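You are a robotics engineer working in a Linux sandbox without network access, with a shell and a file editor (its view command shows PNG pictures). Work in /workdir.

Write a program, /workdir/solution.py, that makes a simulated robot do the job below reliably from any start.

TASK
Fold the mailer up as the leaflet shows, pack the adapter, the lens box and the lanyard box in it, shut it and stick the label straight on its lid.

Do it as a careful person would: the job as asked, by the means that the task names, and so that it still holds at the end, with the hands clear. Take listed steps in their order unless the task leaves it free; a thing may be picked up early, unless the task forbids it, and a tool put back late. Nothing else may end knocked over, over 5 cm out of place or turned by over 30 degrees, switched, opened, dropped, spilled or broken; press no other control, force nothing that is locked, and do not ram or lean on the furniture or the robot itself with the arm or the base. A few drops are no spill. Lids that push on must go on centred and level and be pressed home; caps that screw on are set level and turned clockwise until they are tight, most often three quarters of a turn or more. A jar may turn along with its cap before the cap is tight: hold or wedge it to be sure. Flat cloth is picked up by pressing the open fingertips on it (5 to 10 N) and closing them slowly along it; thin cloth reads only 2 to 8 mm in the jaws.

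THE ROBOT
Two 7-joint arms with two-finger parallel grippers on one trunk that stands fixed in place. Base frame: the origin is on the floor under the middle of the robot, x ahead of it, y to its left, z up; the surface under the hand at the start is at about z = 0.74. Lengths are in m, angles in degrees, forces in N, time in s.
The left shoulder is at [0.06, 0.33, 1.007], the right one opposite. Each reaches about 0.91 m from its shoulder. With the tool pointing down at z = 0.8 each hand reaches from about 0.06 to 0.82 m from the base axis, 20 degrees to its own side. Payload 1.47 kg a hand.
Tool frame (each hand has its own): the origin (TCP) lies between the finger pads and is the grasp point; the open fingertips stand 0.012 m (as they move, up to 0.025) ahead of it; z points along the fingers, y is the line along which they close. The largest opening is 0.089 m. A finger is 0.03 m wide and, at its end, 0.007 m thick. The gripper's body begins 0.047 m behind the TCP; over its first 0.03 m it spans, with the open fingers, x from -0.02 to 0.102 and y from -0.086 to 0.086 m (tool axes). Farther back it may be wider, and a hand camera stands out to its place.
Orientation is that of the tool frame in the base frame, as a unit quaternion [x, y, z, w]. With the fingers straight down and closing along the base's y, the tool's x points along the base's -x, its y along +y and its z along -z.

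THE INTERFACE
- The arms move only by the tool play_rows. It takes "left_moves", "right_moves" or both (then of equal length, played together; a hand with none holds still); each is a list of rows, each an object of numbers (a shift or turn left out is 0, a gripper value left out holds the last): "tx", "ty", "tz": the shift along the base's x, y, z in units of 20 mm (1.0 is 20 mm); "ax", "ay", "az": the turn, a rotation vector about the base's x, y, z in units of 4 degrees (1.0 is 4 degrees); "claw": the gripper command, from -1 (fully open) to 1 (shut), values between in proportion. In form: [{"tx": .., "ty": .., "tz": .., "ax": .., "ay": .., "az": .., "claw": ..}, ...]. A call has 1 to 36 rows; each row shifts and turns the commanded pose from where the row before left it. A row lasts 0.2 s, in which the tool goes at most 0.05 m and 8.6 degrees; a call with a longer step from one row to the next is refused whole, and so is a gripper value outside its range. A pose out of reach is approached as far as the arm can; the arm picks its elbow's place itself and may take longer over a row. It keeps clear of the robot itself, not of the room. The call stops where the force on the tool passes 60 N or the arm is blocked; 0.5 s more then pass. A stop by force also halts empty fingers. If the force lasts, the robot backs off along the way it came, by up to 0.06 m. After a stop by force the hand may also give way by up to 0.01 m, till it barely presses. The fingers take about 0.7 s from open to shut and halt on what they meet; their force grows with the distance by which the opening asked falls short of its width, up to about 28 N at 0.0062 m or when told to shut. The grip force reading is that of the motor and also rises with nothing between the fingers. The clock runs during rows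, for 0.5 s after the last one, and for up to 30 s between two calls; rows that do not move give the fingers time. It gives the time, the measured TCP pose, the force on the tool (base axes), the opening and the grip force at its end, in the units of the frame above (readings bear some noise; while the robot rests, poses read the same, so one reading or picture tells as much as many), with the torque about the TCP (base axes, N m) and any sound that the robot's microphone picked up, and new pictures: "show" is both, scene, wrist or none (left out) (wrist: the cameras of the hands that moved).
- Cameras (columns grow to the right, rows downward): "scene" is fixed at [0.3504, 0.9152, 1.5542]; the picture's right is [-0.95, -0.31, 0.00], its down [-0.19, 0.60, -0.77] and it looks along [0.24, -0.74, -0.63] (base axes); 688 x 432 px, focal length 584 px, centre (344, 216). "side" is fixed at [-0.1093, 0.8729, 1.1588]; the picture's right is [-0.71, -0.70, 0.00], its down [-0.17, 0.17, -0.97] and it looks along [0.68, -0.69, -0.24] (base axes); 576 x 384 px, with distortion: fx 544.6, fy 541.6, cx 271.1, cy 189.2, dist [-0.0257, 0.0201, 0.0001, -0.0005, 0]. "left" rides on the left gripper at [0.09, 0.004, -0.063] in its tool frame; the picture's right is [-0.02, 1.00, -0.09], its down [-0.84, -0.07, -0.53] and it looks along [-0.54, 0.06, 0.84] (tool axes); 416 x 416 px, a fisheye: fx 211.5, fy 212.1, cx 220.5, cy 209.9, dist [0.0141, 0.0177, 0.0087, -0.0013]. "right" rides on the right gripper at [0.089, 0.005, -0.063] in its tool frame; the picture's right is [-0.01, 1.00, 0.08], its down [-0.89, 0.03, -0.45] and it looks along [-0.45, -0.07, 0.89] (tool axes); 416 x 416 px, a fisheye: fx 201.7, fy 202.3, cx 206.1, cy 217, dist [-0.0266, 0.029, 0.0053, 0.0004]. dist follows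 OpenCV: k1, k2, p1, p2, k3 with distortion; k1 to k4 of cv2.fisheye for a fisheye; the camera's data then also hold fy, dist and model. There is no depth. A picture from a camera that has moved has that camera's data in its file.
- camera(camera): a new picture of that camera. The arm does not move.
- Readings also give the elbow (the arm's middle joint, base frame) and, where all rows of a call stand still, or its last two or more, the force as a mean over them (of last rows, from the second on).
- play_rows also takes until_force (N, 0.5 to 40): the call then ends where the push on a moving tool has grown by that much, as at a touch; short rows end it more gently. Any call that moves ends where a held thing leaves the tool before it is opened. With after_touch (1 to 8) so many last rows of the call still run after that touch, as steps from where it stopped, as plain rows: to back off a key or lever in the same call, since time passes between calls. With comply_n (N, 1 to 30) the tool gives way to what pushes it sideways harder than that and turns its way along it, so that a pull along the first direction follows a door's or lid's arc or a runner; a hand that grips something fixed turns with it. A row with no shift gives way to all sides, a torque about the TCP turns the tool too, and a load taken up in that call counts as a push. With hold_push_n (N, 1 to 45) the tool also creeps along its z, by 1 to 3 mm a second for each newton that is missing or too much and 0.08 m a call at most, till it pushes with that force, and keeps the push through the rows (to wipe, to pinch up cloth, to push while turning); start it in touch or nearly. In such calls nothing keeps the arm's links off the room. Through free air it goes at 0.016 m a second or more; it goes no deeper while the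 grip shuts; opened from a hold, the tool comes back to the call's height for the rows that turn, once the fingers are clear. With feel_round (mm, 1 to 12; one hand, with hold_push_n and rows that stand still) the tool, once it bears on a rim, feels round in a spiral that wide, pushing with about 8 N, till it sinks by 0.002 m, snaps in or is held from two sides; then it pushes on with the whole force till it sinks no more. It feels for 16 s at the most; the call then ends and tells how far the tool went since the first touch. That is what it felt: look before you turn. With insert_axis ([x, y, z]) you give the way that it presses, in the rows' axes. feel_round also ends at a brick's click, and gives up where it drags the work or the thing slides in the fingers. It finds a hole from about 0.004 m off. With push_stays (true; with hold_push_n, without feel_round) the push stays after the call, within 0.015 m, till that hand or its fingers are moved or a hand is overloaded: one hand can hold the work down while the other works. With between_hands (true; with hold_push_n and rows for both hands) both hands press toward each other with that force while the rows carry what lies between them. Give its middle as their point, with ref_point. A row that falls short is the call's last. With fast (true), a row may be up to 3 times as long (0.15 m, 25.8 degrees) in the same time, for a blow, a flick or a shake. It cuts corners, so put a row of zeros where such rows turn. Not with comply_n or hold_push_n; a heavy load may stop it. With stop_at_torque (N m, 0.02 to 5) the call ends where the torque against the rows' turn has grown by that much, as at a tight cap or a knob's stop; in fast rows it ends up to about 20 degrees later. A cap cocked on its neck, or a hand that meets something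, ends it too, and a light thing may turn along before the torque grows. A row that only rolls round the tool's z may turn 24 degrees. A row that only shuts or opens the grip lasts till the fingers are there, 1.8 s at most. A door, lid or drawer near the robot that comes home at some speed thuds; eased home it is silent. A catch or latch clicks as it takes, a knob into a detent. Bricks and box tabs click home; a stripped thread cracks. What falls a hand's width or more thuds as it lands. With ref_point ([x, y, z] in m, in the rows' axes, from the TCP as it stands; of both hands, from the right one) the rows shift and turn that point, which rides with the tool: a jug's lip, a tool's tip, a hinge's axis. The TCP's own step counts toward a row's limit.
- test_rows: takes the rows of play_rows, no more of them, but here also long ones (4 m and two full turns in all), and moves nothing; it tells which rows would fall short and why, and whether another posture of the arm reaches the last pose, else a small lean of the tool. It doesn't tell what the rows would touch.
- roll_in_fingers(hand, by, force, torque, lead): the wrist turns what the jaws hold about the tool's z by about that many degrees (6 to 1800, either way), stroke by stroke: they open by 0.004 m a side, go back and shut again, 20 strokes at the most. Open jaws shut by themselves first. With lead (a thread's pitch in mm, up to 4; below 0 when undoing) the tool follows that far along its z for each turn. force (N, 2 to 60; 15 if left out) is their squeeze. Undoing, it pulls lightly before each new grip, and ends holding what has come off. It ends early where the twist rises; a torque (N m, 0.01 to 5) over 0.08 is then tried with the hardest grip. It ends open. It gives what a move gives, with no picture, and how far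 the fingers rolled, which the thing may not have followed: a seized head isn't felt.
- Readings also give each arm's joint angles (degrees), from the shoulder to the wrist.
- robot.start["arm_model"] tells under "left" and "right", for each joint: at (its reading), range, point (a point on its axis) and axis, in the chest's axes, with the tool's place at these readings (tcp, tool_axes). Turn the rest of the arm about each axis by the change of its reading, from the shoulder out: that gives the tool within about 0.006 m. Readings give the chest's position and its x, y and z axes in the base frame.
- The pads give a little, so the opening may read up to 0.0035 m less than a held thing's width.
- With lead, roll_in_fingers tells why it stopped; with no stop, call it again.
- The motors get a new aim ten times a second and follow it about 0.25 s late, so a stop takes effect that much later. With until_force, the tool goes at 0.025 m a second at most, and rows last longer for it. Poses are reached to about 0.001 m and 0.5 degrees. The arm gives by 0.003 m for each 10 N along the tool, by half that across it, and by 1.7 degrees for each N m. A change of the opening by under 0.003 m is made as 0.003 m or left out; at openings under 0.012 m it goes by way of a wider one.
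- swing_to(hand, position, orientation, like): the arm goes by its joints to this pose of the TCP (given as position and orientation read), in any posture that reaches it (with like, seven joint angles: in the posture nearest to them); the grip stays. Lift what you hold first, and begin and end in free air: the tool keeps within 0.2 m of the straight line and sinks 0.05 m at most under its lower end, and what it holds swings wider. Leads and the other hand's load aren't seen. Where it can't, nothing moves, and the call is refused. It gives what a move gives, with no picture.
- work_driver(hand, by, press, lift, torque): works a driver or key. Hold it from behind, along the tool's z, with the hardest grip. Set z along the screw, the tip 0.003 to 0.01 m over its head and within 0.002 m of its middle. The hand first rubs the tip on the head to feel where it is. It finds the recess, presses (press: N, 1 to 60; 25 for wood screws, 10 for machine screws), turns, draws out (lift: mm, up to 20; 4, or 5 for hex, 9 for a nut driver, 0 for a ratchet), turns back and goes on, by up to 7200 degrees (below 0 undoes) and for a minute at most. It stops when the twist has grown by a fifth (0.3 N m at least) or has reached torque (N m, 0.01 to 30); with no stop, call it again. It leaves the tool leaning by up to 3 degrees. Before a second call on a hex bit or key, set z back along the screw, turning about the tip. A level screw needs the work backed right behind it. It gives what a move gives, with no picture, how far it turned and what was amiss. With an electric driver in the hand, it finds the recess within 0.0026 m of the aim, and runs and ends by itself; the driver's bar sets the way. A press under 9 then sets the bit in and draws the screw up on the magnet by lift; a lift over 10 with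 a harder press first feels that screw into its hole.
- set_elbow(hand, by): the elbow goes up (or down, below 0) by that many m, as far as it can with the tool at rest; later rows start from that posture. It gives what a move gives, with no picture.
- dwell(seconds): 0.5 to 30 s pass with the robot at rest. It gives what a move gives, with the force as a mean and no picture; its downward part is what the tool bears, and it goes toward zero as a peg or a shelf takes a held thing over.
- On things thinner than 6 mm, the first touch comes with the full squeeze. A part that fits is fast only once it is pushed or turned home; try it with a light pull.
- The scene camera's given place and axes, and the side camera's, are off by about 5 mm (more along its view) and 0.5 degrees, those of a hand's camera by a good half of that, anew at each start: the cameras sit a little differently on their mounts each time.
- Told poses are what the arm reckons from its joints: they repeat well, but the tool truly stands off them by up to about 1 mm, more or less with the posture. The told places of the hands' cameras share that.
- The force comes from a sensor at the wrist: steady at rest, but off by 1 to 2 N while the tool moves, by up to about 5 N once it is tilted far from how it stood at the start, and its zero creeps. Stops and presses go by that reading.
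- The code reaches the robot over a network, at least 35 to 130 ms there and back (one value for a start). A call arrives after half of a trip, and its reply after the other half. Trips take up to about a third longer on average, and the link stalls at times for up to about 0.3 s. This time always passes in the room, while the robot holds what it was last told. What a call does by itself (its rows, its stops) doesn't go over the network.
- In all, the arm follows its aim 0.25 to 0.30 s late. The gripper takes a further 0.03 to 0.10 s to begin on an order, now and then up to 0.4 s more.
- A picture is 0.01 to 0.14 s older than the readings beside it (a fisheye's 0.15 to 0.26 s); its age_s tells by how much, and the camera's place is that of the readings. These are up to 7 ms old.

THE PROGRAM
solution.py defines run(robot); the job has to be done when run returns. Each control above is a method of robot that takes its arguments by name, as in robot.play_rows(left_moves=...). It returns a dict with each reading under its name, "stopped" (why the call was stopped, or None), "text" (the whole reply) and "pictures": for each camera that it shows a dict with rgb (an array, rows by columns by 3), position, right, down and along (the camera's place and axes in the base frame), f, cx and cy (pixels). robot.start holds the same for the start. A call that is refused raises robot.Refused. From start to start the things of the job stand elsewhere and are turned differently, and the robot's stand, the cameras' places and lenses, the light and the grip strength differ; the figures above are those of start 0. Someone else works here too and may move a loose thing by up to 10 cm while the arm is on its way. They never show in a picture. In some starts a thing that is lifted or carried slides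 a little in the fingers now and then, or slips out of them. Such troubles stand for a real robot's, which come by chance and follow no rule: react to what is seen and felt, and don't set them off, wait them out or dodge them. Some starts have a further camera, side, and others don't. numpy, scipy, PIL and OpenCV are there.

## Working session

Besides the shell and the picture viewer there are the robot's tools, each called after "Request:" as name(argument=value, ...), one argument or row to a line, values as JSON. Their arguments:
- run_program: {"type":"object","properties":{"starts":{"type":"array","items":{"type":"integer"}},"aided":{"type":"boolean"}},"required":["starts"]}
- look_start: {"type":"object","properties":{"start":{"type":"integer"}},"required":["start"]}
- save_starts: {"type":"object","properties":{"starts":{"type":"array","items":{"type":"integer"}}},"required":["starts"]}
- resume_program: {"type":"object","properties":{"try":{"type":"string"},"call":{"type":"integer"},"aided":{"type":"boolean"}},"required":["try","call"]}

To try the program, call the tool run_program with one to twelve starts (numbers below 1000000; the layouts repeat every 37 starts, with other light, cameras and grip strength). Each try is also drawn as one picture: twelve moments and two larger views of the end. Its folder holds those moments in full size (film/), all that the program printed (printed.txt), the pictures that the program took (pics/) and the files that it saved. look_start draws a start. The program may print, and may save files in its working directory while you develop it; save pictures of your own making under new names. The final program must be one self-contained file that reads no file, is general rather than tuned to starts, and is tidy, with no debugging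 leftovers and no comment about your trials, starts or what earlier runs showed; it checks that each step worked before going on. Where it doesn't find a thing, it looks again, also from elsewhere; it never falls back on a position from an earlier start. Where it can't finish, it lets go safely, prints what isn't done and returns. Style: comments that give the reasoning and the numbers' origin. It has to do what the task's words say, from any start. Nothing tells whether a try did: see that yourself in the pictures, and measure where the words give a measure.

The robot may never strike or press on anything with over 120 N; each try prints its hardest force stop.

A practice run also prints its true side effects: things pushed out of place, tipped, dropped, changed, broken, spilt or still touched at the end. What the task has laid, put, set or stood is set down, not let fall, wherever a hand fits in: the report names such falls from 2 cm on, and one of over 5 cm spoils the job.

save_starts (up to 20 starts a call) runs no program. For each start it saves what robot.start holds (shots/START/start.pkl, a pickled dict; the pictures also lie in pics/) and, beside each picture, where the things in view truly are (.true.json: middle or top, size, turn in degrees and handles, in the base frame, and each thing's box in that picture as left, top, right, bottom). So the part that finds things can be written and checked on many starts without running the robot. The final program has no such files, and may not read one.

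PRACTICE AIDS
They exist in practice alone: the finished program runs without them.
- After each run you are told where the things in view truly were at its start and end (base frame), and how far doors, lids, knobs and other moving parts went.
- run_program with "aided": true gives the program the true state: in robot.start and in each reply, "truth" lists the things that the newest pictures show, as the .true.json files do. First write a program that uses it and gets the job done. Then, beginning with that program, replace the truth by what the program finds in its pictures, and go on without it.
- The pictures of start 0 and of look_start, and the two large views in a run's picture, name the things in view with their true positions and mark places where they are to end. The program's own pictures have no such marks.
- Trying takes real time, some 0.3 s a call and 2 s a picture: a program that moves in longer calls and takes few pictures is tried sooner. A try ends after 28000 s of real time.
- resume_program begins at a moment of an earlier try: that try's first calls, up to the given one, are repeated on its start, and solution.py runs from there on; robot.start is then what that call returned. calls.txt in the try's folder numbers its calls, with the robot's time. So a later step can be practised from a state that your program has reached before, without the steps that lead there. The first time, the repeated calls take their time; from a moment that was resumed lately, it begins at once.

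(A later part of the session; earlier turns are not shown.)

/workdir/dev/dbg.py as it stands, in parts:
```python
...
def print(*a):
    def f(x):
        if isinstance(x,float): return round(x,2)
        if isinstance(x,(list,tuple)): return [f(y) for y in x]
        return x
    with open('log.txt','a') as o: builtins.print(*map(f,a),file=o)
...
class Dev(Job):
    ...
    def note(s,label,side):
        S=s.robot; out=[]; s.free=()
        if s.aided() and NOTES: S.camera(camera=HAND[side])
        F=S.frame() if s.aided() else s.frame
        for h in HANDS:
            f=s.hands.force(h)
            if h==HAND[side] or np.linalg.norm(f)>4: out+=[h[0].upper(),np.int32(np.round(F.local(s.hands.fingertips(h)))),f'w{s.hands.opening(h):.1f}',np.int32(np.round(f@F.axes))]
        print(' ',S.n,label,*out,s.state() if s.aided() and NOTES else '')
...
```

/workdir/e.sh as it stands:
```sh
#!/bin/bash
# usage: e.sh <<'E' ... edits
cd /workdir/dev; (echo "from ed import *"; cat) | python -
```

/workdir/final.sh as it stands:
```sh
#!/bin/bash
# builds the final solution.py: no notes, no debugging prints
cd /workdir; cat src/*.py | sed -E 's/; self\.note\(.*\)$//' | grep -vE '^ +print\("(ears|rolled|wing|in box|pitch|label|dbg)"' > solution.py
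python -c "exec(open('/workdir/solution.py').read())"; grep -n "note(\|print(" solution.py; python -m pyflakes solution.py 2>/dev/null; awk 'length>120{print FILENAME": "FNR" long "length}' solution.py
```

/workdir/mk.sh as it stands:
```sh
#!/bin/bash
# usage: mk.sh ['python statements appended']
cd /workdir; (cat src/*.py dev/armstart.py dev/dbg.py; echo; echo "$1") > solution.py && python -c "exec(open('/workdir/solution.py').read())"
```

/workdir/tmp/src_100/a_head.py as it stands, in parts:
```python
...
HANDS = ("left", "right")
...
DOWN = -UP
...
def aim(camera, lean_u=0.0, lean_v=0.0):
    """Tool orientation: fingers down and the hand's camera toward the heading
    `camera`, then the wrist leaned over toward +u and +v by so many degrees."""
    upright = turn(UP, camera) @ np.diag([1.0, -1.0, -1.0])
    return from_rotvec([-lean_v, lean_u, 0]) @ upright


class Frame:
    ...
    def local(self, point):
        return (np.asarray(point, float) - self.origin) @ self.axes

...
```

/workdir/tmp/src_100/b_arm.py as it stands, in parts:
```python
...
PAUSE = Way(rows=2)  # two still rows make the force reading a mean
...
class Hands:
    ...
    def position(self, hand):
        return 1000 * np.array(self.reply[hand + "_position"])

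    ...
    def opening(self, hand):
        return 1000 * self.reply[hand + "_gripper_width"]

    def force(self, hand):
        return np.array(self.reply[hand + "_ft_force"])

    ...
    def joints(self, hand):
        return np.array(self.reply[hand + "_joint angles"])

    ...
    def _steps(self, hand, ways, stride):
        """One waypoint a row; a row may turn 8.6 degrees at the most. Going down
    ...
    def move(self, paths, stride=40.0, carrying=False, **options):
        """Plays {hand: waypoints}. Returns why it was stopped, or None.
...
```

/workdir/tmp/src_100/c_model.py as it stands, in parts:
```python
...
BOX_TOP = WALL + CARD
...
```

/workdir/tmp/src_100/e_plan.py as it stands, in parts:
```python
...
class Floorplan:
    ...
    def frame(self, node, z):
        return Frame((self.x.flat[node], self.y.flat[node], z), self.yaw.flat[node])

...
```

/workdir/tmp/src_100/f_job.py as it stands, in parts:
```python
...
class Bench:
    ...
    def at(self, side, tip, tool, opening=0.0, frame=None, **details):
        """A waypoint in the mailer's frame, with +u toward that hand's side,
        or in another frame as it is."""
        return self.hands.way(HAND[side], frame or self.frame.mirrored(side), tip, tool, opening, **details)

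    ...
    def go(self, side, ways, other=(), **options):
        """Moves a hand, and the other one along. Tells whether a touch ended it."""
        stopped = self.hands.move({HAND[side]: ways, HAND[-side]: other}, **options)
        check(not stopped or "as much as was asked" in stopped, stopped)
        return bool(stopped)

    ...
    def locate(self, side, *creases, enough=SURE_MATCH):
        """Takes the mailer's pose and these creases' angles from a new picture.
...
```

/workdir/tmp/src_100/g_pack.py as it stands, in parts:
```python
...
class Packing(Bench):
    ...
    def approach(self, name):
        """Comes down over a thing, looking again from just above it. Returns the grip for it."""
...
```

```bash
cd /workdir && sed -n 338,346p runs/100_start52/calls.txt | tr '\n' ';'; grep -n "^ *\[3[34][0-9]\]" runs/100_start52/log.txt | cut -c1-260; cat > dev/xs.py <<'E'
def probe(J):
    J.stage=9; J.locate(1,'front','back','lid'); H=J.hands
    for h in HANDS: H.command[h]=H.command[h]._replace(opening=0.0)
    on_wall = partial(J.at, 1, tool=aim(180, 55), corner=DOWN)
    ways=H._steps('right',[on_wall((89, 0, BOX_TOP + 25)), on_wall((89, 0, BOX_TOP + 6), rows=3), on_wall((89, 0, BOX_TOP), push=10 * DOWN, rows=5), PAUSE],40)
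    print(len(ways),H.joints('right'),H.opening('right'),H.force('right'))
    for part in [ways[:6]]+[[w] for w in ways[6:11]]:
        H.move({'right':part}); print(J.frame.local(part[-1].position),J.frame.local(H.position('right')),np.int32(H.joints('right')),H.opening('right'),H.force('right'))
E
./mk.sh "$(cat dev/xs.py)
"'FIRST=20;PATCH=probe;LOAD="/workdir/runs/100_start52/state9.pkl"'
```

```text
338 619.8 s play_rows;339 621.0 s swing_to;340 621.8 s play_rows;341 622.8 s dwell;342 622.9 s camera;343 625.5 s play_rows;344 625.5 s camera;345 625.6 s camera;346 626.5 s play_rows;99:  [339] swing left [-13 -15   0 153   2  30 172] [-32 -16  20 153  13  30 164]
101:  [343] STOP stopped in row 10 (right hand): the force on the tool passed its limit at 60 N (the readings are from after the stop); the command
```

Request:
resume_program(
  try="100_start52",
  call=340,
  aided=true,
)

```text
start 52: the program ran to its end; ended at 629 s after 8 calls; force stops 0; side effects: wo box right roll is still touched; picture: runs/101_start52/film.png
truly, at the start (base frame, m): mailer middle [0.569, 0.14, 0.747], turned -38.0 degrees; adapter middle [0.453, 0.477, 0.763], turned 177.0 degrees; mailer inside top [0.571, 0.143, 0.749], turned -38.0 degrees; lens box middle [0.537, 0.472, 0.761], turned -167.0 degrees; lanyard box middle [0.609, 0.506, 0.759], turned 33.0 degrees; label middle [0.549, -0.177, 0.821], turned -56.0 degrees; mailer front wall middle [0.523, 0.08, 0.747], turned to 0.0 degrees (shut 90.0, open 0.0); label feeder middle [0.592, -0.147, 0.783], turned -56.0 degrees; mailer left inner wall middle [0.421, 0.254, 0.747], turned to -0.0 degrees (shut 90.0, open 0.0); mailer right front ear middle [0.611, 0.014, 0.747], turned to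 -0.0 degrees (shut 90.0, open 0.0); picking tray middle [0.54, 0.501, 0.751], turned -84.0 degrees; mailer left front ear middle [0.437, 0.149, 0.747], turned to -0.0 degrees (shut 90.0, open 0.0); mailer left wall top middle [0.446, 0.235, 0.747], turned to -0.0 degrees (shut 90.0, open 0.0); mailer left back ear middle [0.527, 0.266, 0.747], turned to 0.0 degrees (shut 90.0, open 0.0); mailer left lid wing middle [0.579, 0.321, 0.747], turned to 0.0 degrees (shut 90.0, open 0.0); mailer left outer wall middle [0.472, 0.215, 0.747], turned to -0.0 degrees (shut 90.0, open 0.0)
truly, at the end (base frame, m): mailer middle [0.507, 0.208, 0.747], turned -82.0 degrees; adapter middle [0.515, 0.174, 0.762], turned -81.0 degrees; mailer inside top [0.511, 0.209, 0.749], turned -82.0 degrees; lens box middle [0.508, 0.247, 0.76], turned -81.0 degrees; lanyard box middle [0.609, 0.506, 0.759], turned 33.0 degrees; label middle [0.548, -0.189, 0.821], turned -57.0 degrees; mailer right wall top middle [0.52, 0.119, 0.805], turned to 93.2 degrees (shut 90.0, open 0.0); mailer right lid wing middle [0.569, 0.113, 0.85], turned to -1.5 degrees (shut 90.0, open 0.0); mailer right outer wall middle [0.52, 0.116, 0.777], turned to 89.9 degrees (shut 90.0, open 0.0); mailer right inner wall middle [0.519, 0.123, 0.777], turned to 86.1 degrees (shut 90.0, open 0.0); mailer right front ear middle [0.493, 0.115, 0.775], turned to 89.4 degrees (shut 90.0, open 0.0); mailer right back ear middle [0.546, 0.123, 0.775], turned to 89.4 degrees (shut 90.0, open 0.0); mailer lid middle [0.554, 0.215, 0.85], turned to -0.4 degrees (shut 90.0, open 0.0); mailer front wall middle [0.461, 0.202, 0.776], turned to 89.3 degrees (shut 90.0, open 0.0); mailer back wall middle [0.553, 0.215, 0.777],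 turned to 89.4 degrees (shut 90.0, open 0.0); mailer left lid wing middle [0.539, 0.317, 0.85], turned to 0.6 degrees (shut 90.0, open 0.0)
truly, parts that move: mailer front wall turns from 90 (shut) to 0 (open) degrees: 0 at the start, 0 to 153.4 on the way, 89.3 at the end; mailer left inner wall turns from 90 (shut) to 0 (open) degrees: -0 at the start, -0.8 to 109 on the way, 84.9 at the end; mailer right front ear turns from 90 (shut) to 0 (open) degrees: -0 at the start, -53.3 to 151.2 on the way, 89.4 at the end; mailer left front ear turns from 90 (shut) to 0 (open) degrees: -0 at the start, -53.3 to 150.2 on the way, 89.4 at the end; mailer left wall top turns from 90 (shut) to 0 (open) degrees: -0 at the start, -0.5 to 98.5 on the way, 94.4 at the end; mailer left back ear turns from 90 (shut) to 0 (open) degrees: 0 at the start, -0.4 to 149.2 on the way, 89.4 at the end; mailer left lid wing turns from 90 (shut) to 0 (open) degrees: 0 at the start, 0 to 0.7 on the way, 0.6 at the end; mailer left outer wall turns from 90 (shut) to 0 (open) degrees: -0 at the start, -5.4 to 90.4 on the way, 89.5 at the end
```

```bash
cd /workdir && sed 's/  */ /g' runs/101_start52/log.txt | cut -c1-170
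```

```text
 332 loc r m0.89/249 mv [0 0 0] d[-0.6 -0.3 0.7] t0 F(88) B(90) lid(-2) len[-38 6 14]y1t0 ada[35 4 16]y1t0
13 [ 18.1 20.3 4.4 111.4 57.4 52.2 -114.3] 0.0 [ 0.2 -0.1 0.1]
[100.3 0. 93. ] [104.3 5.9 101. ] [ 20 33 12 105 74 43 -125] 0.0 [ 0.7 -6.2 11.4]
[100.5 -0.4 90.4] [104.9 5.9 98.9] [ 20 33 13 105 75 42 -126] 0.0 [ 1.4 -6.5 12.1]
[100.7 -0.8 87.8] [100.5 -1.3 87.2] [ 20 34 13 105 74 43 -126] 0.0 [-0.2 -0.5 -0.5]
[100.9 -1.2 85.2] [100.3 -0.5 87. ] [ 20 34 13 105 74 43 -126] 0.0 [1.4 0.6 3.2]
[101.1 -1.6 82.6] [100.4 -0.6 86.8] [ 20 35 13 105 74 43 -126] 0.0 [ 0.1 -0.8 6.6]
[101.3 -2. 80. ] [100.1 -0.6 86.6] [ 20 35 13 105 75 43 -127] 0.0 [ 0.3 -0.6 10.4]
DONE 628.6 8.97
```

```bash
cd /workdir && ./e.sh <<'E'
sub('g','''        on_wall = partial(self.at, 1, tool=aim(180, 55), corner=DOWN)
        self.go(1, [on_wall((89, 0, BOX_TOP + 25)), on_wall((89, 0, BOX_TOP + 6), rows=3),
                    on_wall((89, 0, BOX_TOP), push=10 * DOWN, rows=5), PAUSE]); self.note('held', 1)
''','''        self.go(1, [on_wall(25), on_wall(6, rows=3), on_wall(0, push=10 * DOWN, rows=5), PAUSE]); self.note('held', 1)
''','''        self.approach(name)
        u, wide''','''        def on_wall(above, **details):  # so far forward that the hand's body passes the wing
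            return self.at(1, (89, -12, BOX_TOP + above), aim(180, 55), corner=DOWN, **details)

        self.approach(name)
        u, wide''')
E
sed -i 's/(89, 0, /(89, -12, /g' dev/xs.py; ./mk.sh "$(cat dev/xs.py)
"'FIRST=20;PATCH=probe;LOAD="/workdir/runs/100_start52/state9.pkl"'
```

```text
(no output)
```

Request:
resume_program(
  try="100_start52",
  call=340,
  aided=true,
)

```text
start 52: the program ran to its end; ended at 629 s after 8 calls; force stops 0; side effects: wo box right roll is still touched; picture: runs/102_start52/film.png
truly, at the start (base frame, m): mailer middle [0.569, 0.14, 0.747], turned -38.0 degrees; adapter middle [0.453, 0.477, 0.763], turned 177.0 degrees; mailer inside top [0.571, 0.143, 0.749], turned -38.0 degrees; lens box middle [0.537, 0.472, 0.761], turned -167.0 degrees; lanyard box middle [0.609, 0.506, 0.759], turned 33.0 degrees; label middle [0.549, -0.177, 0.821], turned -56.0 degrees; mailer front wall middle [0.523, 0.08, 0.747], turned to 0.0 degrees (shut 90.0, open 0.0); label feeder middle [0.592, -0.147, 0.783], turned -56.0 degrees; mailer left inner wall middle [0.421, 0.254, 0.747], turned to -0.0 degrees (shut 90.0, open 0.0); mailer right front ear middle [0.611, 0.014, 0.747], turned to -0.0 degrees (shut 90.0, open 0.0); picking tray middle [0.54, 0.501, 0.751], turned -84.0 degrees; mailer left front ear middle [0.437, 0.149, 0.747], turned to -0.0 degrees (shut 90.0, open 0.0); mailer left wall top middle [0.446, 0.235, 0.747], turned to -0.0 degrees (shut 90.0, open 0.0); mailer left back ear middle [0.527, 0.266, 0.747], turned to 0.0 degrees (shut 90.0, open 0.0); mailer left lid wing middle [0.579, 0.321, 0.747], turned to 0.0 degrees (shut 90.0, open 0.0); mailer left outer wall middle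 [0.472, 0.215, 0.747], turned to -0.0 degrees (shut 90.0, open 0.0)
truly, at the end (base frame, m): mailer middle [0.506, 0.206, 0.747], turned -83.0 degrees; adapter middle [0.514, 0.172, 0.762], turned -82.0 degrees; mailer inside top [0.51, 0.207, 0.749], turned -83.0 degrees; lens box middle [0.507, 0.244, 0.76], turned -82.0 degrees; lanyard box middle [0.609, 0.506, 0.759], turned 33.0 degrees; label middle [0.548, -0.189, 0.821], turned -57.0 degrees; mailer right wall top middle [0.518, 0.118, 0.805], turned to 93.6 degrees (shut 90.0, open 0.0); mailer right outer wall middle [0.518, 0.114, 0.777], turned to 90.3 degrees (shut 90.0, open 0.0); mailer right inner wall middle [0.517, 0.121, 0.777], turned to 85.7 degrees (shut 90.0, open 0.0); mailer right lid wing middle [0.567, 0.11, 0.85], turned to -0.3 degrees (shut 90.0, open 0.0); mailer lid middle [0.554, 0.212, 0.85], turned to -0.5 degrees (shut 90.0, open 0.0); mailer front wall middle [0.46, 0.2, 0.776], turned to 89.3 degrees (shut 90.0, open 0.0); mailer back wall middle [0.553, 0.212, 0.777], turned to 89.4 degrees (shut 90.0, open 0.0); mailer left lid wing middle [0.54, 0.314, 0.85], turned to 0.6 degrees (shut 90.0, open 0.0); mailer left wall top middle [0.495, 0.296, 0.805], turned to 94.4 degrees (shut 90.0, open 0.0); mailer tuck flap middle [0.555, 0.212, 0.921], turned to -0.1 degrees (shut 90.0, open 0.0)
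truly, parts that move: mailer front wall turns from 90 (shut) to 0 (open) degrees: 0 at the start, 0 to 89.3 on the way, 89.3 at the end; mailer left inner wall turns from 90 (shut) to 0 (open) degrees: -0 at the start, -0 to 84.9 on the way, 84.9 at the end; mailer right front ear turns from 90 (shut) to 0 (open) degrees: -0 at the start, -0 to -0 on the way, -0 at the end; mailer left front ear turns from 90 (shut) to 0 (open) degrees: -0 at the start, -0 to 89.4 on the way, 89.4 at the end; mailer left wall top turns from 90 (shut) to 0 (open) degrees: -0 at the start, -0 to 94.4 on the way, 94.4 at the end; mailer left back ear turns from 90 (shut) to 0 (open) degrees: 0 at the start, 0 to 89.4 on the way, 89.4 at the end; mailer left lid wing turns from 90 (shut) to 0 (open) degrees: 0 at the start, 0 to 0.6 on the way, 0.6 at the end; mailer left outer wall turns from 90 (shut) to 0 (open) degrees: -0 at the start, -0 to 89.5 on the way, 89.5 at the end
```

```bash
cd /workdir && sed 's/  */ /g' runs/102_start52/log.txt | cut -c1-170; ./final.sh; ls runs | sed 's/.*start//' | sort -nu | tr '\n' ' '; ls shots | sort -n | tail -5 | tr '\n' ' '
```

```text
 332 loc r m0.90/248 mv [0 0 0] d[-0.7 -0.2 0.6] t0 F(88) B(90) lid(-2) len[-38 6 14]y1t0 ada[35 4 16]y1t0
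13 [ 18.1 20.3 4.4 111.4 57.4 52.2 -114.3] 0.0 [ 0.1 -0.1 0. ]
[100.3 -12. 93. ] [ 99.8 -11.8 92.8] [ 20 32 13 107 75 43 -126] 0.0 [ 0. -0.3 0.4]
[100.5 -12.4 90.4] [100. -12. 90.5] [ 20 33 13 107 75 43 -127] 0.0 [ 0.3 -0.3 0.5]
[100.7 -12.8 87.8] [100.4 -13.1 87.2] [ 20 33 13 107 75 43 -127] 0.0 [ 0.6 0.2 -0.1]
[100.9 -13.2 85.3] [100.4 -12.9 86.7] [ 20 33 13 107 76 43 -127] 0.0 [ 0.1 -0.5 3. ]
[101.1 -13.6 82.7] [100.5 -13. 86.7] [ 20 33 13 107 76 43 -128] 0.0 [ 0. -0.6 6.2]
[101.3 -14. 80.1] [ 99.9 -13.1 86.4] [ 20 33 13 107 76 43 -128] 0.0 [-0.2 0.2 9.9]
DONE 628.6 8.62
1973:                print(f"Trying to {name}: {trouble}.")
1987:    print("Not done: " + "; ".join(name for name, _ in steps) if steps else "The mailer is packed, shut and labelled.")
0 1 2 3 7 8 11 14 15 17 18 19 20 21 22 23 24 25 26 27 28 31 35 37 38 39 40 41 42 43 44 45 46 47 49 50 52 53 61 64 66 68 74 85 112 114 118 121 135 140 141 143 144 145 146 147 1001 1002 1003 500000 500001 
```

Request:
run_program(
  starts=[3702,3703,3704,3705,3706,3708,3712,3717,3722,3725,3730,3732],
)

```text
start 3702: the program ran to its end; ended at 952 s after 429 calls; force stops 0; side effects: none; picture: runs/103_start3702/film.png
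truly, at the start (base frame, m): mailer middle [0.526, -0.071, 0.748], turned -128.0 degrees; adapter middle [0.55, 0.285, 0.764], turned -17.0 degrees; mailer inside top [0.529, -0.074, 0.749], turned -128.0 degrees; lens box middle [0.616, 0.309, 0.761], turned 13.0 degrees; lanyard box middle [0.735, 0.339, 0.759], turned -112.0 degrees; label middle [0.542, -0.425, 0.822], turned -84.0 degrees; mailer right front ear middle [0.399, -0.112, 0.748], turned to -0.0 degrees (shut 90.0, open 0.0); mailer right wall top middle [0.429, -0.193, 0.748], turned to -0.0 degrees (shut 90.0, open 0.0); mailer right inner wall middle [0.41, -0.217, 0.748], turned to -0.0 degrees (shut 90.0, open 0.0); mailer right outer wall middle [0.449, -0.167, 0.748], turned to -0.0 degrees (shut 90.0, open 0.0); mailer front wall middle [0.467, -0.025, 0.748], turned to 0.0 degrees (shut 90.0, open 0.0); mailer right back ear middle [0.515, -0.204, 0.748], turned to 0.0 degrees (shut 90.0, open 0.0); mailer back wall middle [0.585, -0.118, 0.748], turned to -0.0 degrees (shut 90.0, open 0.0); mailer right lid wing middle [0.579, -0.245, 0.748], turned to 0.0 degrees (shut 90.0, open 0.0); mailer left front ear middle [0.536, 0.061, 0.748], turned to -0.0 degrees (shut 90.0, open 0.0); mailer lid middle [0.643, -0.164, 0.748], turned to -0.0 degrees (shut 90.0, open 0.0)
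truly, at the end (base frame, m): mailer middle [0.503, -0.016, 0.748], turned -92.0 degrees; adapter middle [0.506, -0.065, 0.763], turned 89.0 degrees; mailer inside top [0.507, -0.016, 0.749], turned -92.0 degrees; lens box middle [0.507, 0.034, 0.76], turned -91.0 degrees; lanyard box middle [0.505, -0.016, 0.758], turned 89.0 degrees; label middle [0.502, -0.033, 0.806], turned -92.0 degrees; label feeder middle [0.594, -0.419, 0.784], turned -84.0 degrees; picking tray middle [0.642, 0.311, 0.752], turned -78.0 degrees; mailer right wall top middle [0.5, -0.106, 0.806], turned to 94.8 degrees (shut 90.0, open 0.0); mailer right outer wall middle [0.5, -0.109, 0.777], turned to 89.5 degrees (shut 90.0, open 0.0); mailer right front ear middle [0.473, -0.105, 0.776], turned to 89.4 degrees (shut 90.0, open 0.0); mailer right inner wall middle [0.5, -0.102, 0.777], turned to 84.5 degrees (shut 90.0, open 0.0); mailer right back ear middle [0.525, -0.107, 0.775], turned to 89.4 degrees (shut 90.0, open 0.0); mailer right lid wing middle [0.502, -0.097, 0.783], turned to 92.5 degrees (shut 90.0, open 0.0); mailer left wall top middle [0.506, 0.074, 0.806], turned to 94.1 degrees (shut 90.0, open 0.0); mailer left outer wall middle [0.506, 0.078, 0.777], turned to 89.5 degrees (shut 90.0, open 0.0)
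truly, parts that move: mailer right front ear turns from 90 (shut) to 0 (open) degrees: -0 at the start, -38.7 to 149.8 on the way, 89.4 at the end; mailer right wall top turns from 90 (shut) to 0 (open) degrees: -0 at the start, -0.7 to 98.6 on the way, 94.8 at the end; mailer right inner wall turns from 90 (shut) to 0 (open) degrees: -0 at the start, -1.5 to 108.2 on the way, 84.5 at the end; mailer right outer wall turns from 90 (shut) to 0 (open) degrees: -0 at the start, -4.4 to 90.4 on the way, 89.5 at the end; mailer front wall turns from 90 (shut) to 0 (open) degrees: 0 at the start, 0 to 149.6 on the way, 89.1 at the end; mailer right back ear turns from 90 (shut) to 0 (open) degrees: 0 at the start, -29 to 157.7 on the way, 89.4 at the end; mailer back wall turns from 90 (shut) to 0 (open) degrees: -0 at the start, -0 to 148.8 on the way, 91.3 at the end; mailer right lid wing turns from 90 (shut) to 0 (open) degrees: 0 at the start, -7.1 to 163.2 on the way, 92.5 at the end
Trying to pack the lanyard box: the fingers met something beside the lanyard box.
The mailer is packed, shut and labelled.

start 3703: the program ran to its end; ended at 939 s after 442 calls; force stops 0; side effects: none; picture: runs/103_start3703/film.png
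truly, at the start (base frame, m): mailer middle [0.532, 0.009, 0.741], turned -115.0 degrees; adapter middle [0.497, 0.399, 0.756], turned 119.0 degrees; mailer inside top [0.535, 0.008, 0.743], turned -115.0 degrees; lens box middle [0.401, 0.361, 0.755], turned 22.0 degrees; lanyard box middle [0.597, 0.384, 0.752], turned -85.0 degrees; label middle [0.628, -0.334, 0.815], turned -52.0 degrees; picking tray middle [0.505, 0.377, 0.744], turned -78.0 degrees; mailer right front ear middle [0.418, -0.059, 0.741], turned to -0.0 degrees (shut 90.0, open 0.0); mailer right outer wall middle [0.479, -0.101, 0.741], turned to -0.0 degrees (shut 90.0, open 0.0); mailer right wall top middle [0.466, -0.131, 0.741], turned to -0.0 degrees (shut 90.0, open 0.0); mailer right inner wall middle [0.452, -0.159, 0.741], turned to -0.0 degrees (shut 90.0, open 0.0); mailer front wall middle [0.464, 0.041, 0.741], turned to 0.0 degrees (shut 90.0, open 0.0); mailer right back ear middle [0.552, -0.122, 0.741], turned to 0.0 degrees (shut 90.0, open 0.0); mailer left front ear middle [0.512, 0.14, 0.741], turned to -0.0 degrees (shut 90.0, open 0.0); mailer left inner wall middle [0.611, 0.178, 0.741], turned to -0.0 degrees (shut 90.0, open 0.0); mailer left wall top middle [0.598, 0.149, 0.741], turned to -0.0 degrees (shut 90.0, open 0.0)
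truly, at the end (base frame, m): mailer middle [0.468, 0.009, 0.741], turned -91.0 degrees; adapter middle [0.474, -0.039, 0.755], turned -90.0 degrees; mailer inside top [0.472, 0.009, 0.743], turned -91.0 degrees; lens box middle [0.475, 0.061, 0.754], turned -91.0 degrees; lanyard box middle [0.474, 0.013, 0.751], turned -90.0 degrees; label middle [0.469, -0.008, 0.799], turned -91.0 degrees; picking tray middle [0.505, 0.377, 0.744], turned -78.0 degrees; label feeder middle [0.669, -0.301, 0.777], turned -52.0 degrees; mailer left wall top middle [0.469, 0.1, 0.799], turned to 94.6 degrees (shut 90.0, open 0.0); mailer left outer wall middle [0.469, 0.103, 0.77], turned to 89.5 degrees (shut 90.0, open 0.0); mailer right wall top middle [0.468, -0.081, 0.799], turned to 94.7 degrees (shut 90.0, open 0.0); mailer left front ear middle [0.442, 0.1, 0.769], turned to 89.4 degrees (shut 90.0, open 0.0); mailer left back ear middle [0.495, 0.099, 0.768], turned to 89.4 degrees (shut 90.0, open 0.0); mailer left inner wall middle [0.469, 0.096, 0.77], turned to 84.7 degrees (shut 90.0, open 0.0); mailer left lid wing middle [0.471, 0.091, 0.776], turned to 91.8 degrees (shut 90.0, open 0.0); mailer right outer wall middle [0.468, -0.084, 0.77], turned to 89.5 degrees (shut 90.0, open 0.0)
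truly, parts that move: mailer right front ear turns from 90 (shut) to 0 (open) degrees: -0 at the start, -35.8 to 148.5 on the way, 89.4 at the end; mailer right outer wall turns from 90 (shut) to 0 (open) degrees: -0 at the start, -0 to 90.4 on the way, 89.5 at the end; mailer right wall top turns from 90 (shut) to 0 (open) degrees: -0 at the start, -0.6 to 98.8 on the way, 94.7 at the end; mailer right inner wall turns from 90 (shut) to 0 (open) degrees: -0 at the start, -0.8 to 109.1 on the way, 84.5 at the end; mailer front wall turns from 90 (shut) to 0 (open) degrees: 0 at the start, 0 to 148.9 on the way, 89.1 at the end; mailer right back ear turns from 90 (shut) to 0 (open) degrees: 0 at the start, -19.8 to 153.3 on the way, 89.4 at the end; mailer left front ear turns from 90 (shut) to 0 (open) degrees: -0 at the start, -35.8 to 153 on the way, 89.4 at the end; mailer left inner wall turns from 90 (shut) to 0 (open) degrees: -0 at the start, -1.3 to 109.3 on the way, 84.7 at the end
Trying to pack the lanyard box: the lanyard box has slipped out.
The mailer is packed, shut and labelled.

start 3704: the program ran to its end; ended at 896 s after 407 calls; force stops 0; side effects: none; picture: runs/103_start3704/film.png
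truly, at the start (base frame, m): mailer middle [0.542, 0.008, 0.736], turned -57.0 degrees; adapter middle [0.518, 0.325, 0.753], turned 77.0 degrees; mailer inside top [0.545, 0.01, 0.738], turned -57.0 degrees; lens box middle [0.453, 0.344, 0.75], turned 7.0 degrees; lanyard box middle [0.601, 0.266, 0.748], turned -97.0 degrees; label middle [0.506, -0.403, 0.81], turned -69.0 degrees; mailer right front ear middle [0.541, -0.125, 0.736], turned to -0.0 degrees (shut 90.0, open 0.0); mailer right outer wall middle [0.609, -0.094, 0.736], turned to -0.0 degrees (shut 90.0, open 0.0); mailer right wall top middle [0.627, -0.121, 0.736], turned to -0.0 degrees (shut 90.0, open 0.0); mailer right inner wall middle [0.644, -0.148, 0.736], turned to -0.0 degrees (shut 90.0, open 0.0); mailer front wall middle [0.479, -0.034, 0.736], turned to 0.0 degrees (shut 90.0, open 0.0); label feeder middle [0.556, -0.384, 0.772], turned -69.0 degrees; mailer right back ear middle [0.664, -0.043, 0.736], turned to 0.0 degrees (shut 90.0, open 0.0); mailer back wall middle [0.605, 0.05, 0.736], turned to -0.0 degrees (shut 90.0, open 0.0); mailer left front ear middle [0.419, 0.059, 0.736], turned to -0.0 degrees (shut 90.0, open 0.0); mailer left inner wall middle [0.439, 0.163, 0.736], turned to -0.0 degrees (shut 90.0, open 0.0)
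truly, at the end (base frame, m): mailer middle [0.504, 0.001, 0.736], turned -91.0 degrees; adapter middle [0.506, -0.051, 0.752], turned -90.0 degrees; mailer inside top [0.508, 0.001, 0.738], turned -91.0 degrees; lens box middle [0.504, 0.051, 0.749], turned -91.0 degrees; lanyard box middle [0.509, -0.001, 0.747], turned 88.0 degrees; label middle [0.504, -0.015, 0.794], turned -91.0 degrees; label feeder middle [0.556, -0.384, 0.772], turned -69.0 degrees; picking tray middle [0.531, 0.316, 0.74], turned -110.0 degrees; mailer left wall top middle [0.506, 0.091, 0.794], turned to 94.6 degrees (shut 90.0, open 0.0); mailer right wall top middle [0.502, -0.089, 0.794], turned to 94.8 degrees (shut 90.0, open 0.0); mailer left outer wall middle [0.507, 0.094, 0.765], turned to 89.5 degrees (shut 90.0, open 0.0); mailer left front ear middle [0.48, 0.092, 0.764], turned to 89.4 degrees (shut 90.0, open 0.0); mailer right outer wall middle [0.502, -0.093, 0.765], turned to 89.5 degrees (shut 90.0, open 0.0); mailer right front ear middle [0.475, -0.089, 0.764], turned to 89.4 degrees (shut 90.0, open 0.0); mailer left inner wall middle [0.506, 0.087, 0.765], turned to 84.7 degrees (shut 90.0, open 0.0); mailer right inner wall middle [0.502, -0.085, 0.765], turned to 84.5 degrees (shut 90.0, open 0.0)
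truly, parts that move: mailer right front ear turns from 90 (shut) to 0 (open) degrees: -0 at the start, -35.3 to 149.4 on the way, 89.4 at the end; mailer right outer wall turns from 90 (shut) to 0 (open) degrees: -0 at the start, -2.4 to 90.4 on the way, 89.5 at the end; mailer right wall top turns from 90 (shut) to 0 (open) degrees: -0 at the start, -1.2 to 99 on the way, 94.8 at the end; mailer right inner wall turns from 90 (shut) to 0 (open) degrees: -0 at the start, -2.3 to 109.6 on the way, 84.5 at the end; mailer front wall turns from 90 (shut) to 0 (open) degrees: 0 at the start, 0 to 148.8 on the way, 89.1 at the end; mailer right back ear turns from 90 (shut) to 0 (open) degrees: 0 at the start, -31.1 to 162 on the way, 89.4 at the end; mailer back wall turns from 90 (shut) to 0 (open) degrees: -0 at the start, -0 to 149.5 on the way, 91.3 at the end; mailer left front ear turns from 90 (shut) to 0 (open) degrees: -0 at the start, -35.3 to 154.4 on the way, 89.4 at the end
The mailer is packed, shut and labelled.

start 3705: the program ran to its end; ended at 921 s after 425 calls; force stops 0; side effects: none; picture: runs/103_start3705/film.png
truly, at the start (base frame, m): mailer middle [0.529, 0.039, 0.733], turned -74.0 degrees; adapter middle [0.61, 0.472, 0.75], turned 124.0 degrees; mailer inside top [0.533, 0.04, 0.734], turned -74.0 degrees; lens box middle [0.58, 0.397, 0.746], turned 5.0 degrees; lanyard box middle [0.527, 0.328, 0.745], turned 60.0 degrees; label middle [0.576, -0.276, 0.807], turned -71.0 degrees; mailer right front ear middle [0.487, -0.087, 0.733], turned to -0.0 degrees (shut 90.0, open 0.0); mailer front wall middle [0.456, 0.019, 0.733], turned to 0.0 degrees (shut 90.0, open 0.0); mailer right outer wall middle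 [0.561, -0.079, 0.733], turned to -0.0 degrees (shut 90.0, open 0.0); mailer right wall top middle [0.57, -0.111, 0.733], turned to -0.0 degrees (shut 90.0, open 0.0); mailer right inner wall middle [0.579, -0.141, 0.733], turned to -0.0 degrees (shut 90.0, open 0.0); mailer right back ear middle [0.629, -0.047, 0.733], turned to 0.0 degrees (shut 90.0, open 0.0); mailer back wall middle [0.602, 0.059, 0.733], turned to -0.0 degrees (shut 90.0, open 0.0); mailer left front ear middle [0.428, 0.125, 0.733], turned to -0.0 degrees (shut 90.0, open 0.0); label feeder middle [0.626, -0.259, 0.769], turned -71.0 degrees; mailer left outer wall middle [0.496, 0.157, 0.733], turned to -0.0 degrees (shut 90.0, open 0.0)
truly, at the end (base frame, m): mailer middle [0.488, 0.09, 0.733], turned -83.0 degrees; adapter middle [0.498, 0.04, 0.748], turned -82.0 degrees; mailer inside top [0.492, 0.09, 0.734], turned -83.0 degrees; lens box middle [0.485, 0.137, 0.745], turned 96.0 degrees; lanyard box middle [0.49, 0.088, 0.743], turned -83.0 degrees; label middle [0.49, 0.077, 0.791], turned -83.0 degrees; picking tray middle [0.582, 0.411, 0.737], turned 139.0 degrees; mailer left wall top middle [0.477, 0.179, 0.791], turned to 94.4 degrees (shut 90.0, open 0.0); label feeder middle [0.626, -0.259, 0.769], turned -71.0 degrees; mailer left outer wall middle [0.477, 0.183, 0.762], turned to 89.5 degrees (shut 90.0, open 0.0); mailer left back ear middle [0.503, 0.182, 0.76], turned to 89.4 degrees (shut 90.0, open 0.0); mailer left lid wing middle [0.48, 0.171, 0.768], turned to 92.1 degrees (shut 90.0, open 0.0); mailer left inner wall middle [0.478, 0.176, 0.762], turned to 84.9 degrees (shut 90.0, open 0.0); mailer left front ear middle [0.451, 0.176, 0.761], turned to 89.4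 degrees (shut 90.0, open 0.0); mailer lid middle [0.488, 0.09, 0.789], turned to 91.5 degrees (shut 90.0, open 0.0); mailer back wall middle [0.533, 0.095, 0.762], turned to 91.3 degrees (shut 90.0, open 0.0)
truly, parts that move: mailer right front ear turns from 90 (shut) to 0 (open) degrees: -0 at the start, -40.9 to 152 on the way, 89.4 at the end; mailer front wall turns from 90 (shut) to 0 (open) degrees: 0 at the start, 0 to 150.1 on the way, 89.1 at the end; mailer right outer wall turns from 90 (shut) to 0 (open) degrees: -0 at the start, -3 to 90.4 on the way, 89.5 at the end; mailer right wall top turns from 90 (shut) to 0 (open) degrees: -0 at the start, -0.8 to 98.8 on the way, 94.4 at the end; mailer right inner wall turns from 90 (shut) to 0 (open) degrees: -0 at the start, -1.8 to 110.5 on the way, 84.8 at the end; mailer right back ear turns from 90 (shut) to 0 (open) degrees: 0 at the start, -17.4 to 151.4 on the way, 89.4 at the end; mailer back wall turns from 90 (shut) to 0 (open) degrees: -0 at the start, -0 to 144.1 on the way, 91.3 at the end; mailer left front ear turns from 90 (shut) to 0 (open) degrees: -0 at the start, -40.9 to 149.9 on the way, 89.4 at the end
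The mailer is packed, shut and labelled.

start 3706: the program ran to its end; ended at 976 s after 440 calls; force stops 0; side effects: none; picture: runs/103_start3706/film.png
truly, at the start (base frame, m): mailer middle [0.548, 0.008, 0.738], turned -80.0 degrees; adapter middle [0.555, 0.493, 0.753], turned 38.0 degrees; mailer inside top [0.552, 0.009, 0.739], turned -80.0 degrees; lens box middle [0.531, 0.412, 0.752], turned -34.0 degrees; lanyard box middle [0.456, 0.343, 0.749], turned -52.0 degrees; label middle [0.668, -0.244, 0.812], turned -97.0 degrees; mailer front wall middle [0.474, -0.005, 0.738], turned to 0.0 degrees (shut 90.0, open 0.0); mailer left inner wall middle [0.514, 0.192, 0.738], turned to -0.0 degrees (shut 90.0, open 0.0); mailer right front ear middle [0.495, -0.113, 0.738], turned to -0.0 degrees (shut 90.0, open 0.0); picking tray middle [0.513, 0.427, 0.741], turned 149.0 degrees; mailer left wall top middle [0.52, 0.161, 0.738], turned to -0.0 degrees (shut 90.0, open 0.0); mailer left front ear middle [0.455, 0.103, 0.738], turned to -0.0 degrees (shut 90.0, open 0.0); mailer left outer wall middle [0.526, 0.129, 0.738], turned to -0.0 degrees (shut 90.0, open 0.0); mailer right outer wall middle [0.57, -0.112, 0.738], turned to -0.0 degrees (shut 90.0, open 0.0); mailer right wall top middle [0.576, -0.144, 0.738], turned to -0.0 degrees (shut 90.0, open 0.0); mailer left back ear middle [0.601, 0.13, 0.738], turned to 0.0 degrees (shut 90.0, open 0.0)
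truly, at the end (base frame, m): mailer middle [0.525, 0.053, 0.738], turned -99.0 degrees; adapter middle [0.525, 0.006, 0.752], turned -97.0 degrees; mailer inside top [0.528, 0.052, 0.739], turned -99.0 degrees; lens box middle [0.536, 0.104, 0.751], turned 80.0 degrees; lanyard box middle [0.531, 0.052, 0.748], turned 81.0 degrees; label middle [0.521, 0.038, 0.795], turned -99.0 degrees; picking tray middle [0.513, 0.427, 0.741], turned 149.0 degrees; mailer left wall top middle [0.539, 0.142, 0.796], turned to 94.4 degrees (shut 90.0, open 0.0); mailer left front ear middle [0.512, 0.146, 0.766], turned to 89.4 degrees (shut 90.0, open 0.0); mailer left outer wall middle [0.539, 0.145, 0.767], turned to 89.5 degrees (shut 90.0, open 0.0); mailer left inner wall middle [0.538, 0.138, 0.767], turned to 84.9 degrees (shut 90.0, open 0.0); mailer left lid wing middle [0.539, 0.132, 0.773], turned to 92.7 degrees (shut 90.0, open 0.0); mailer left back ear middle [0.564, 0.138, 0.765], turned to 89.4 degrees (shut 90.0, open 0.0); label feeder middle [0.721, -0.251, 0.774], turned -97.0 degrees; mailer lid middle [0.525, 0.053, 0.794], turned to 91.5 degrees (shut 90.0, open 0.0); mailer front wall middle [0.478, 0.06, 0.767], turned to 89.1 degrees (shut 90.0, open 0.0)
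truly, parts that move: mailer front wall turns from 90 (shut) to 0 (open) degrees: 0 at the start, -0.1 to 149.1 on the way, 89.1 at the end; mailer left inner wall turns from 90 (shut) to 0 (open) degrees: -0 at the start, -1.4 to 110.6 on the way, 84.9 at the end; mailer right front ear turns from 90 (shut) to 0 (open) degrees: -0 at the start, -36.6 to 149.5 on the way, 89.4 at the end; mailer left wall top turns from 90 (shut) to 0 (open) degrees: -0 at the start, -0.5 to 97 on the way, 94.4 at the end; mailer left front ear turns from 90 (shut) to 0 (open) degrees: -0 at the start, -36.6 to 153 on the way, 89.4 at the end; mailer left outer wall turns from 90 (shut) to 0 (open) degrees: -0 at the start, -3 to 90.4 on the way, 89.5 at the end; mailer right outer wall turns from 90 (shut) to 0 (open) degrees: -0 at the start, -0 to 90.4 on the way, 89.5 at the end; mailer right wall top turns from 90 (shut) to 0 (open) degrees: -0 at the start, -0.3 to 99 on the way, 94.7 at the end
Trying to raise the front wall: stopped in row 5 (left hand): the held thing left the tool; the commanded pose is now the measured one.
The mailer is packed, shut and labelled.

start 3708: the program ran to its end; ended at 954 s after 417 calls; force stops 0; side effects: none; picture: runs/103_start3708/film.png
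truly, at the start (base frame, m): mailer middle [0.529, -0.221, 0.75], turned -71.0 degrees; adapter middle [0.579, 0.084, 0.765], turned 52.0 degrees; mailer inside top [0.533, -0.22, 0.751], turned -71.0 degrees; lens box middle [0.631, 0.14, 0.763], turned -168.0 degrees; lanyard box middle [0.707, 0.195, 0.761], turned -129.0 degrees; label middle [0.44, -0.524, 0.824], turned -122.0 degrees; mailer left inner wall middle [0.468, -0.045, 0.75], turned to -0.0 degrees (shut 90.0, open 0.0); mailer right front ear middle [0.495, -0.349, 0.75], turned to -0.0 degrees (shut 90.0, open 0.0); picking tray middle [0.641, 0.126, 0.753], turned -41.0 degrees; mailer front wall middle [0.458, -0.246, 0.75], turned to 0.0 degrees (shut 90.0, open 0.0); mailer left wall top middle [0.478, -0.075, 0.75], turned to -0.0 degrees (shut 90.0, open 0.0); mailer right outer wall middle [0.569, -0.337, 0.75], turned to -0.0 degrees (shut 90.0, open 0.0); mailer left outer wall middle [0.489, -0.105, 0.75], turned to -0.0 degrees (shut 90.0, open 0.0); mailer right wall top middle [0.58, -0.367, 0.75], turned to -0.0 degrees (shut 90.0, open 0.0); mailer left back ear middle [0.563, -0.093, 0.75], turned to 0.0 degrees (shut 90.0, open 0.0); mailer right inner wall middle [0.59, -0.397, 0.75], turned to -0.0 degrees (shut 90.0, open 0.0)
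truly, at the end (base frame, m): mailer middle [0.48, -0.151, 0.75], turned -99.0 degrees; adapter middle [0.476, -0.198, 0.764], turned -97.0 degrees; mailer inside top [0.484, -0.152, 0.751], turned -99.0 degrees; lens box middle [0.491, -0.102, 0.762], turned 83.0 degrees; lanyard box middle [0.487, -0.15, 0.76], turned -99.0 degrees; label middle [0.478, -0.167, 0.808], turned -99.0 degrees; mailer right wall top middle [0.466, -0.24, 0.808], turned to 94.8 degrees (shut 90.0, open 0.0); label feeder middle [0.485, -0.552, 0.786], turned -122.0 degrees; mailer right outer wall middle [0.466, -0.244, 0.779], turned to 89.5 degrees (shut 90.0, open 0.0); mailer right lid wing middle [0.469, -0.232, 0.785], turned to 92.9 degrees (shut 90.0, open 0.0); mailer right back ear middle [0.492, -0.244, 0.777], turned to 89.4 degrees (shut 90.0, open 0.0); mailer right inner wall middle [0.467, -0.237, 0.779], turned to 84.5 degrees (shut 90.0, open 0.0); mailer right front ear middle [0.44, -0.236, 0.778], turned to 89.4 degrees (shut 90.0, open 0.0); mailer lid middle [0.48, -0.151, 0.806], turned to 91.5 degrees (shut 90.0, open 0.0); mailer back wall middle [0.525, -0.158, 0.779], turned to 91.3 degrees (shut 90.0, open 0.0); mailer tuck flap middle [0.436, -0.145, 0.778], turned to 88.1 degrees (shut 90.0, open 0.0)
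truly, parts that move: mailer left inner wall turns from 90 (shut) to 0 (open) degrees: -0 at the start, -0 to 107.5 on the way, 84.6 at the end; mailer right front ear turns from 90 (shut) to 0 (open) degrees: -0 at the start, -54.6 to 154.4 on the way, 89.4 at the end; mailer front wall turns from 90 (shut) to 0 (open) degrees: 0 at the start, 0 to 153.8 on the way, 89.1 at the end; mailer left wall top turns from 90 (shut) to 0 (open) degrees: -0 at the start, -0 to 98.7 on the way, 94.6 at the end; mailer right outer wall turns from 90 (shut) to 0 (open) degrees: -0 at the start, -1.3 to 90.4 on the way, 89.5 at the end; mailer left outer wall turns from 90 (shut) to 0 (open) degrees: -0 at the start, -0 to 90.4 on the way, 89.5 at the end; mailer right wall top turns from 90 (shut) to 0 (open) degrees: -0 at the start, -1.5 to 99.1 on the way, 94.8 at the end; mailer left back ear turns from 90 (shut) to 0 (open) degrees: 0 at the start, -7.2 to 148.9 on the way, 89.4 at the end
The mailer is packed, shut and labelled.

start 3712: the program ran to its end; ended at 1018 s after 472 calls; force stops 1, the hardest at 60 N; side effects: none; picture: runs/103_start3712/film.png
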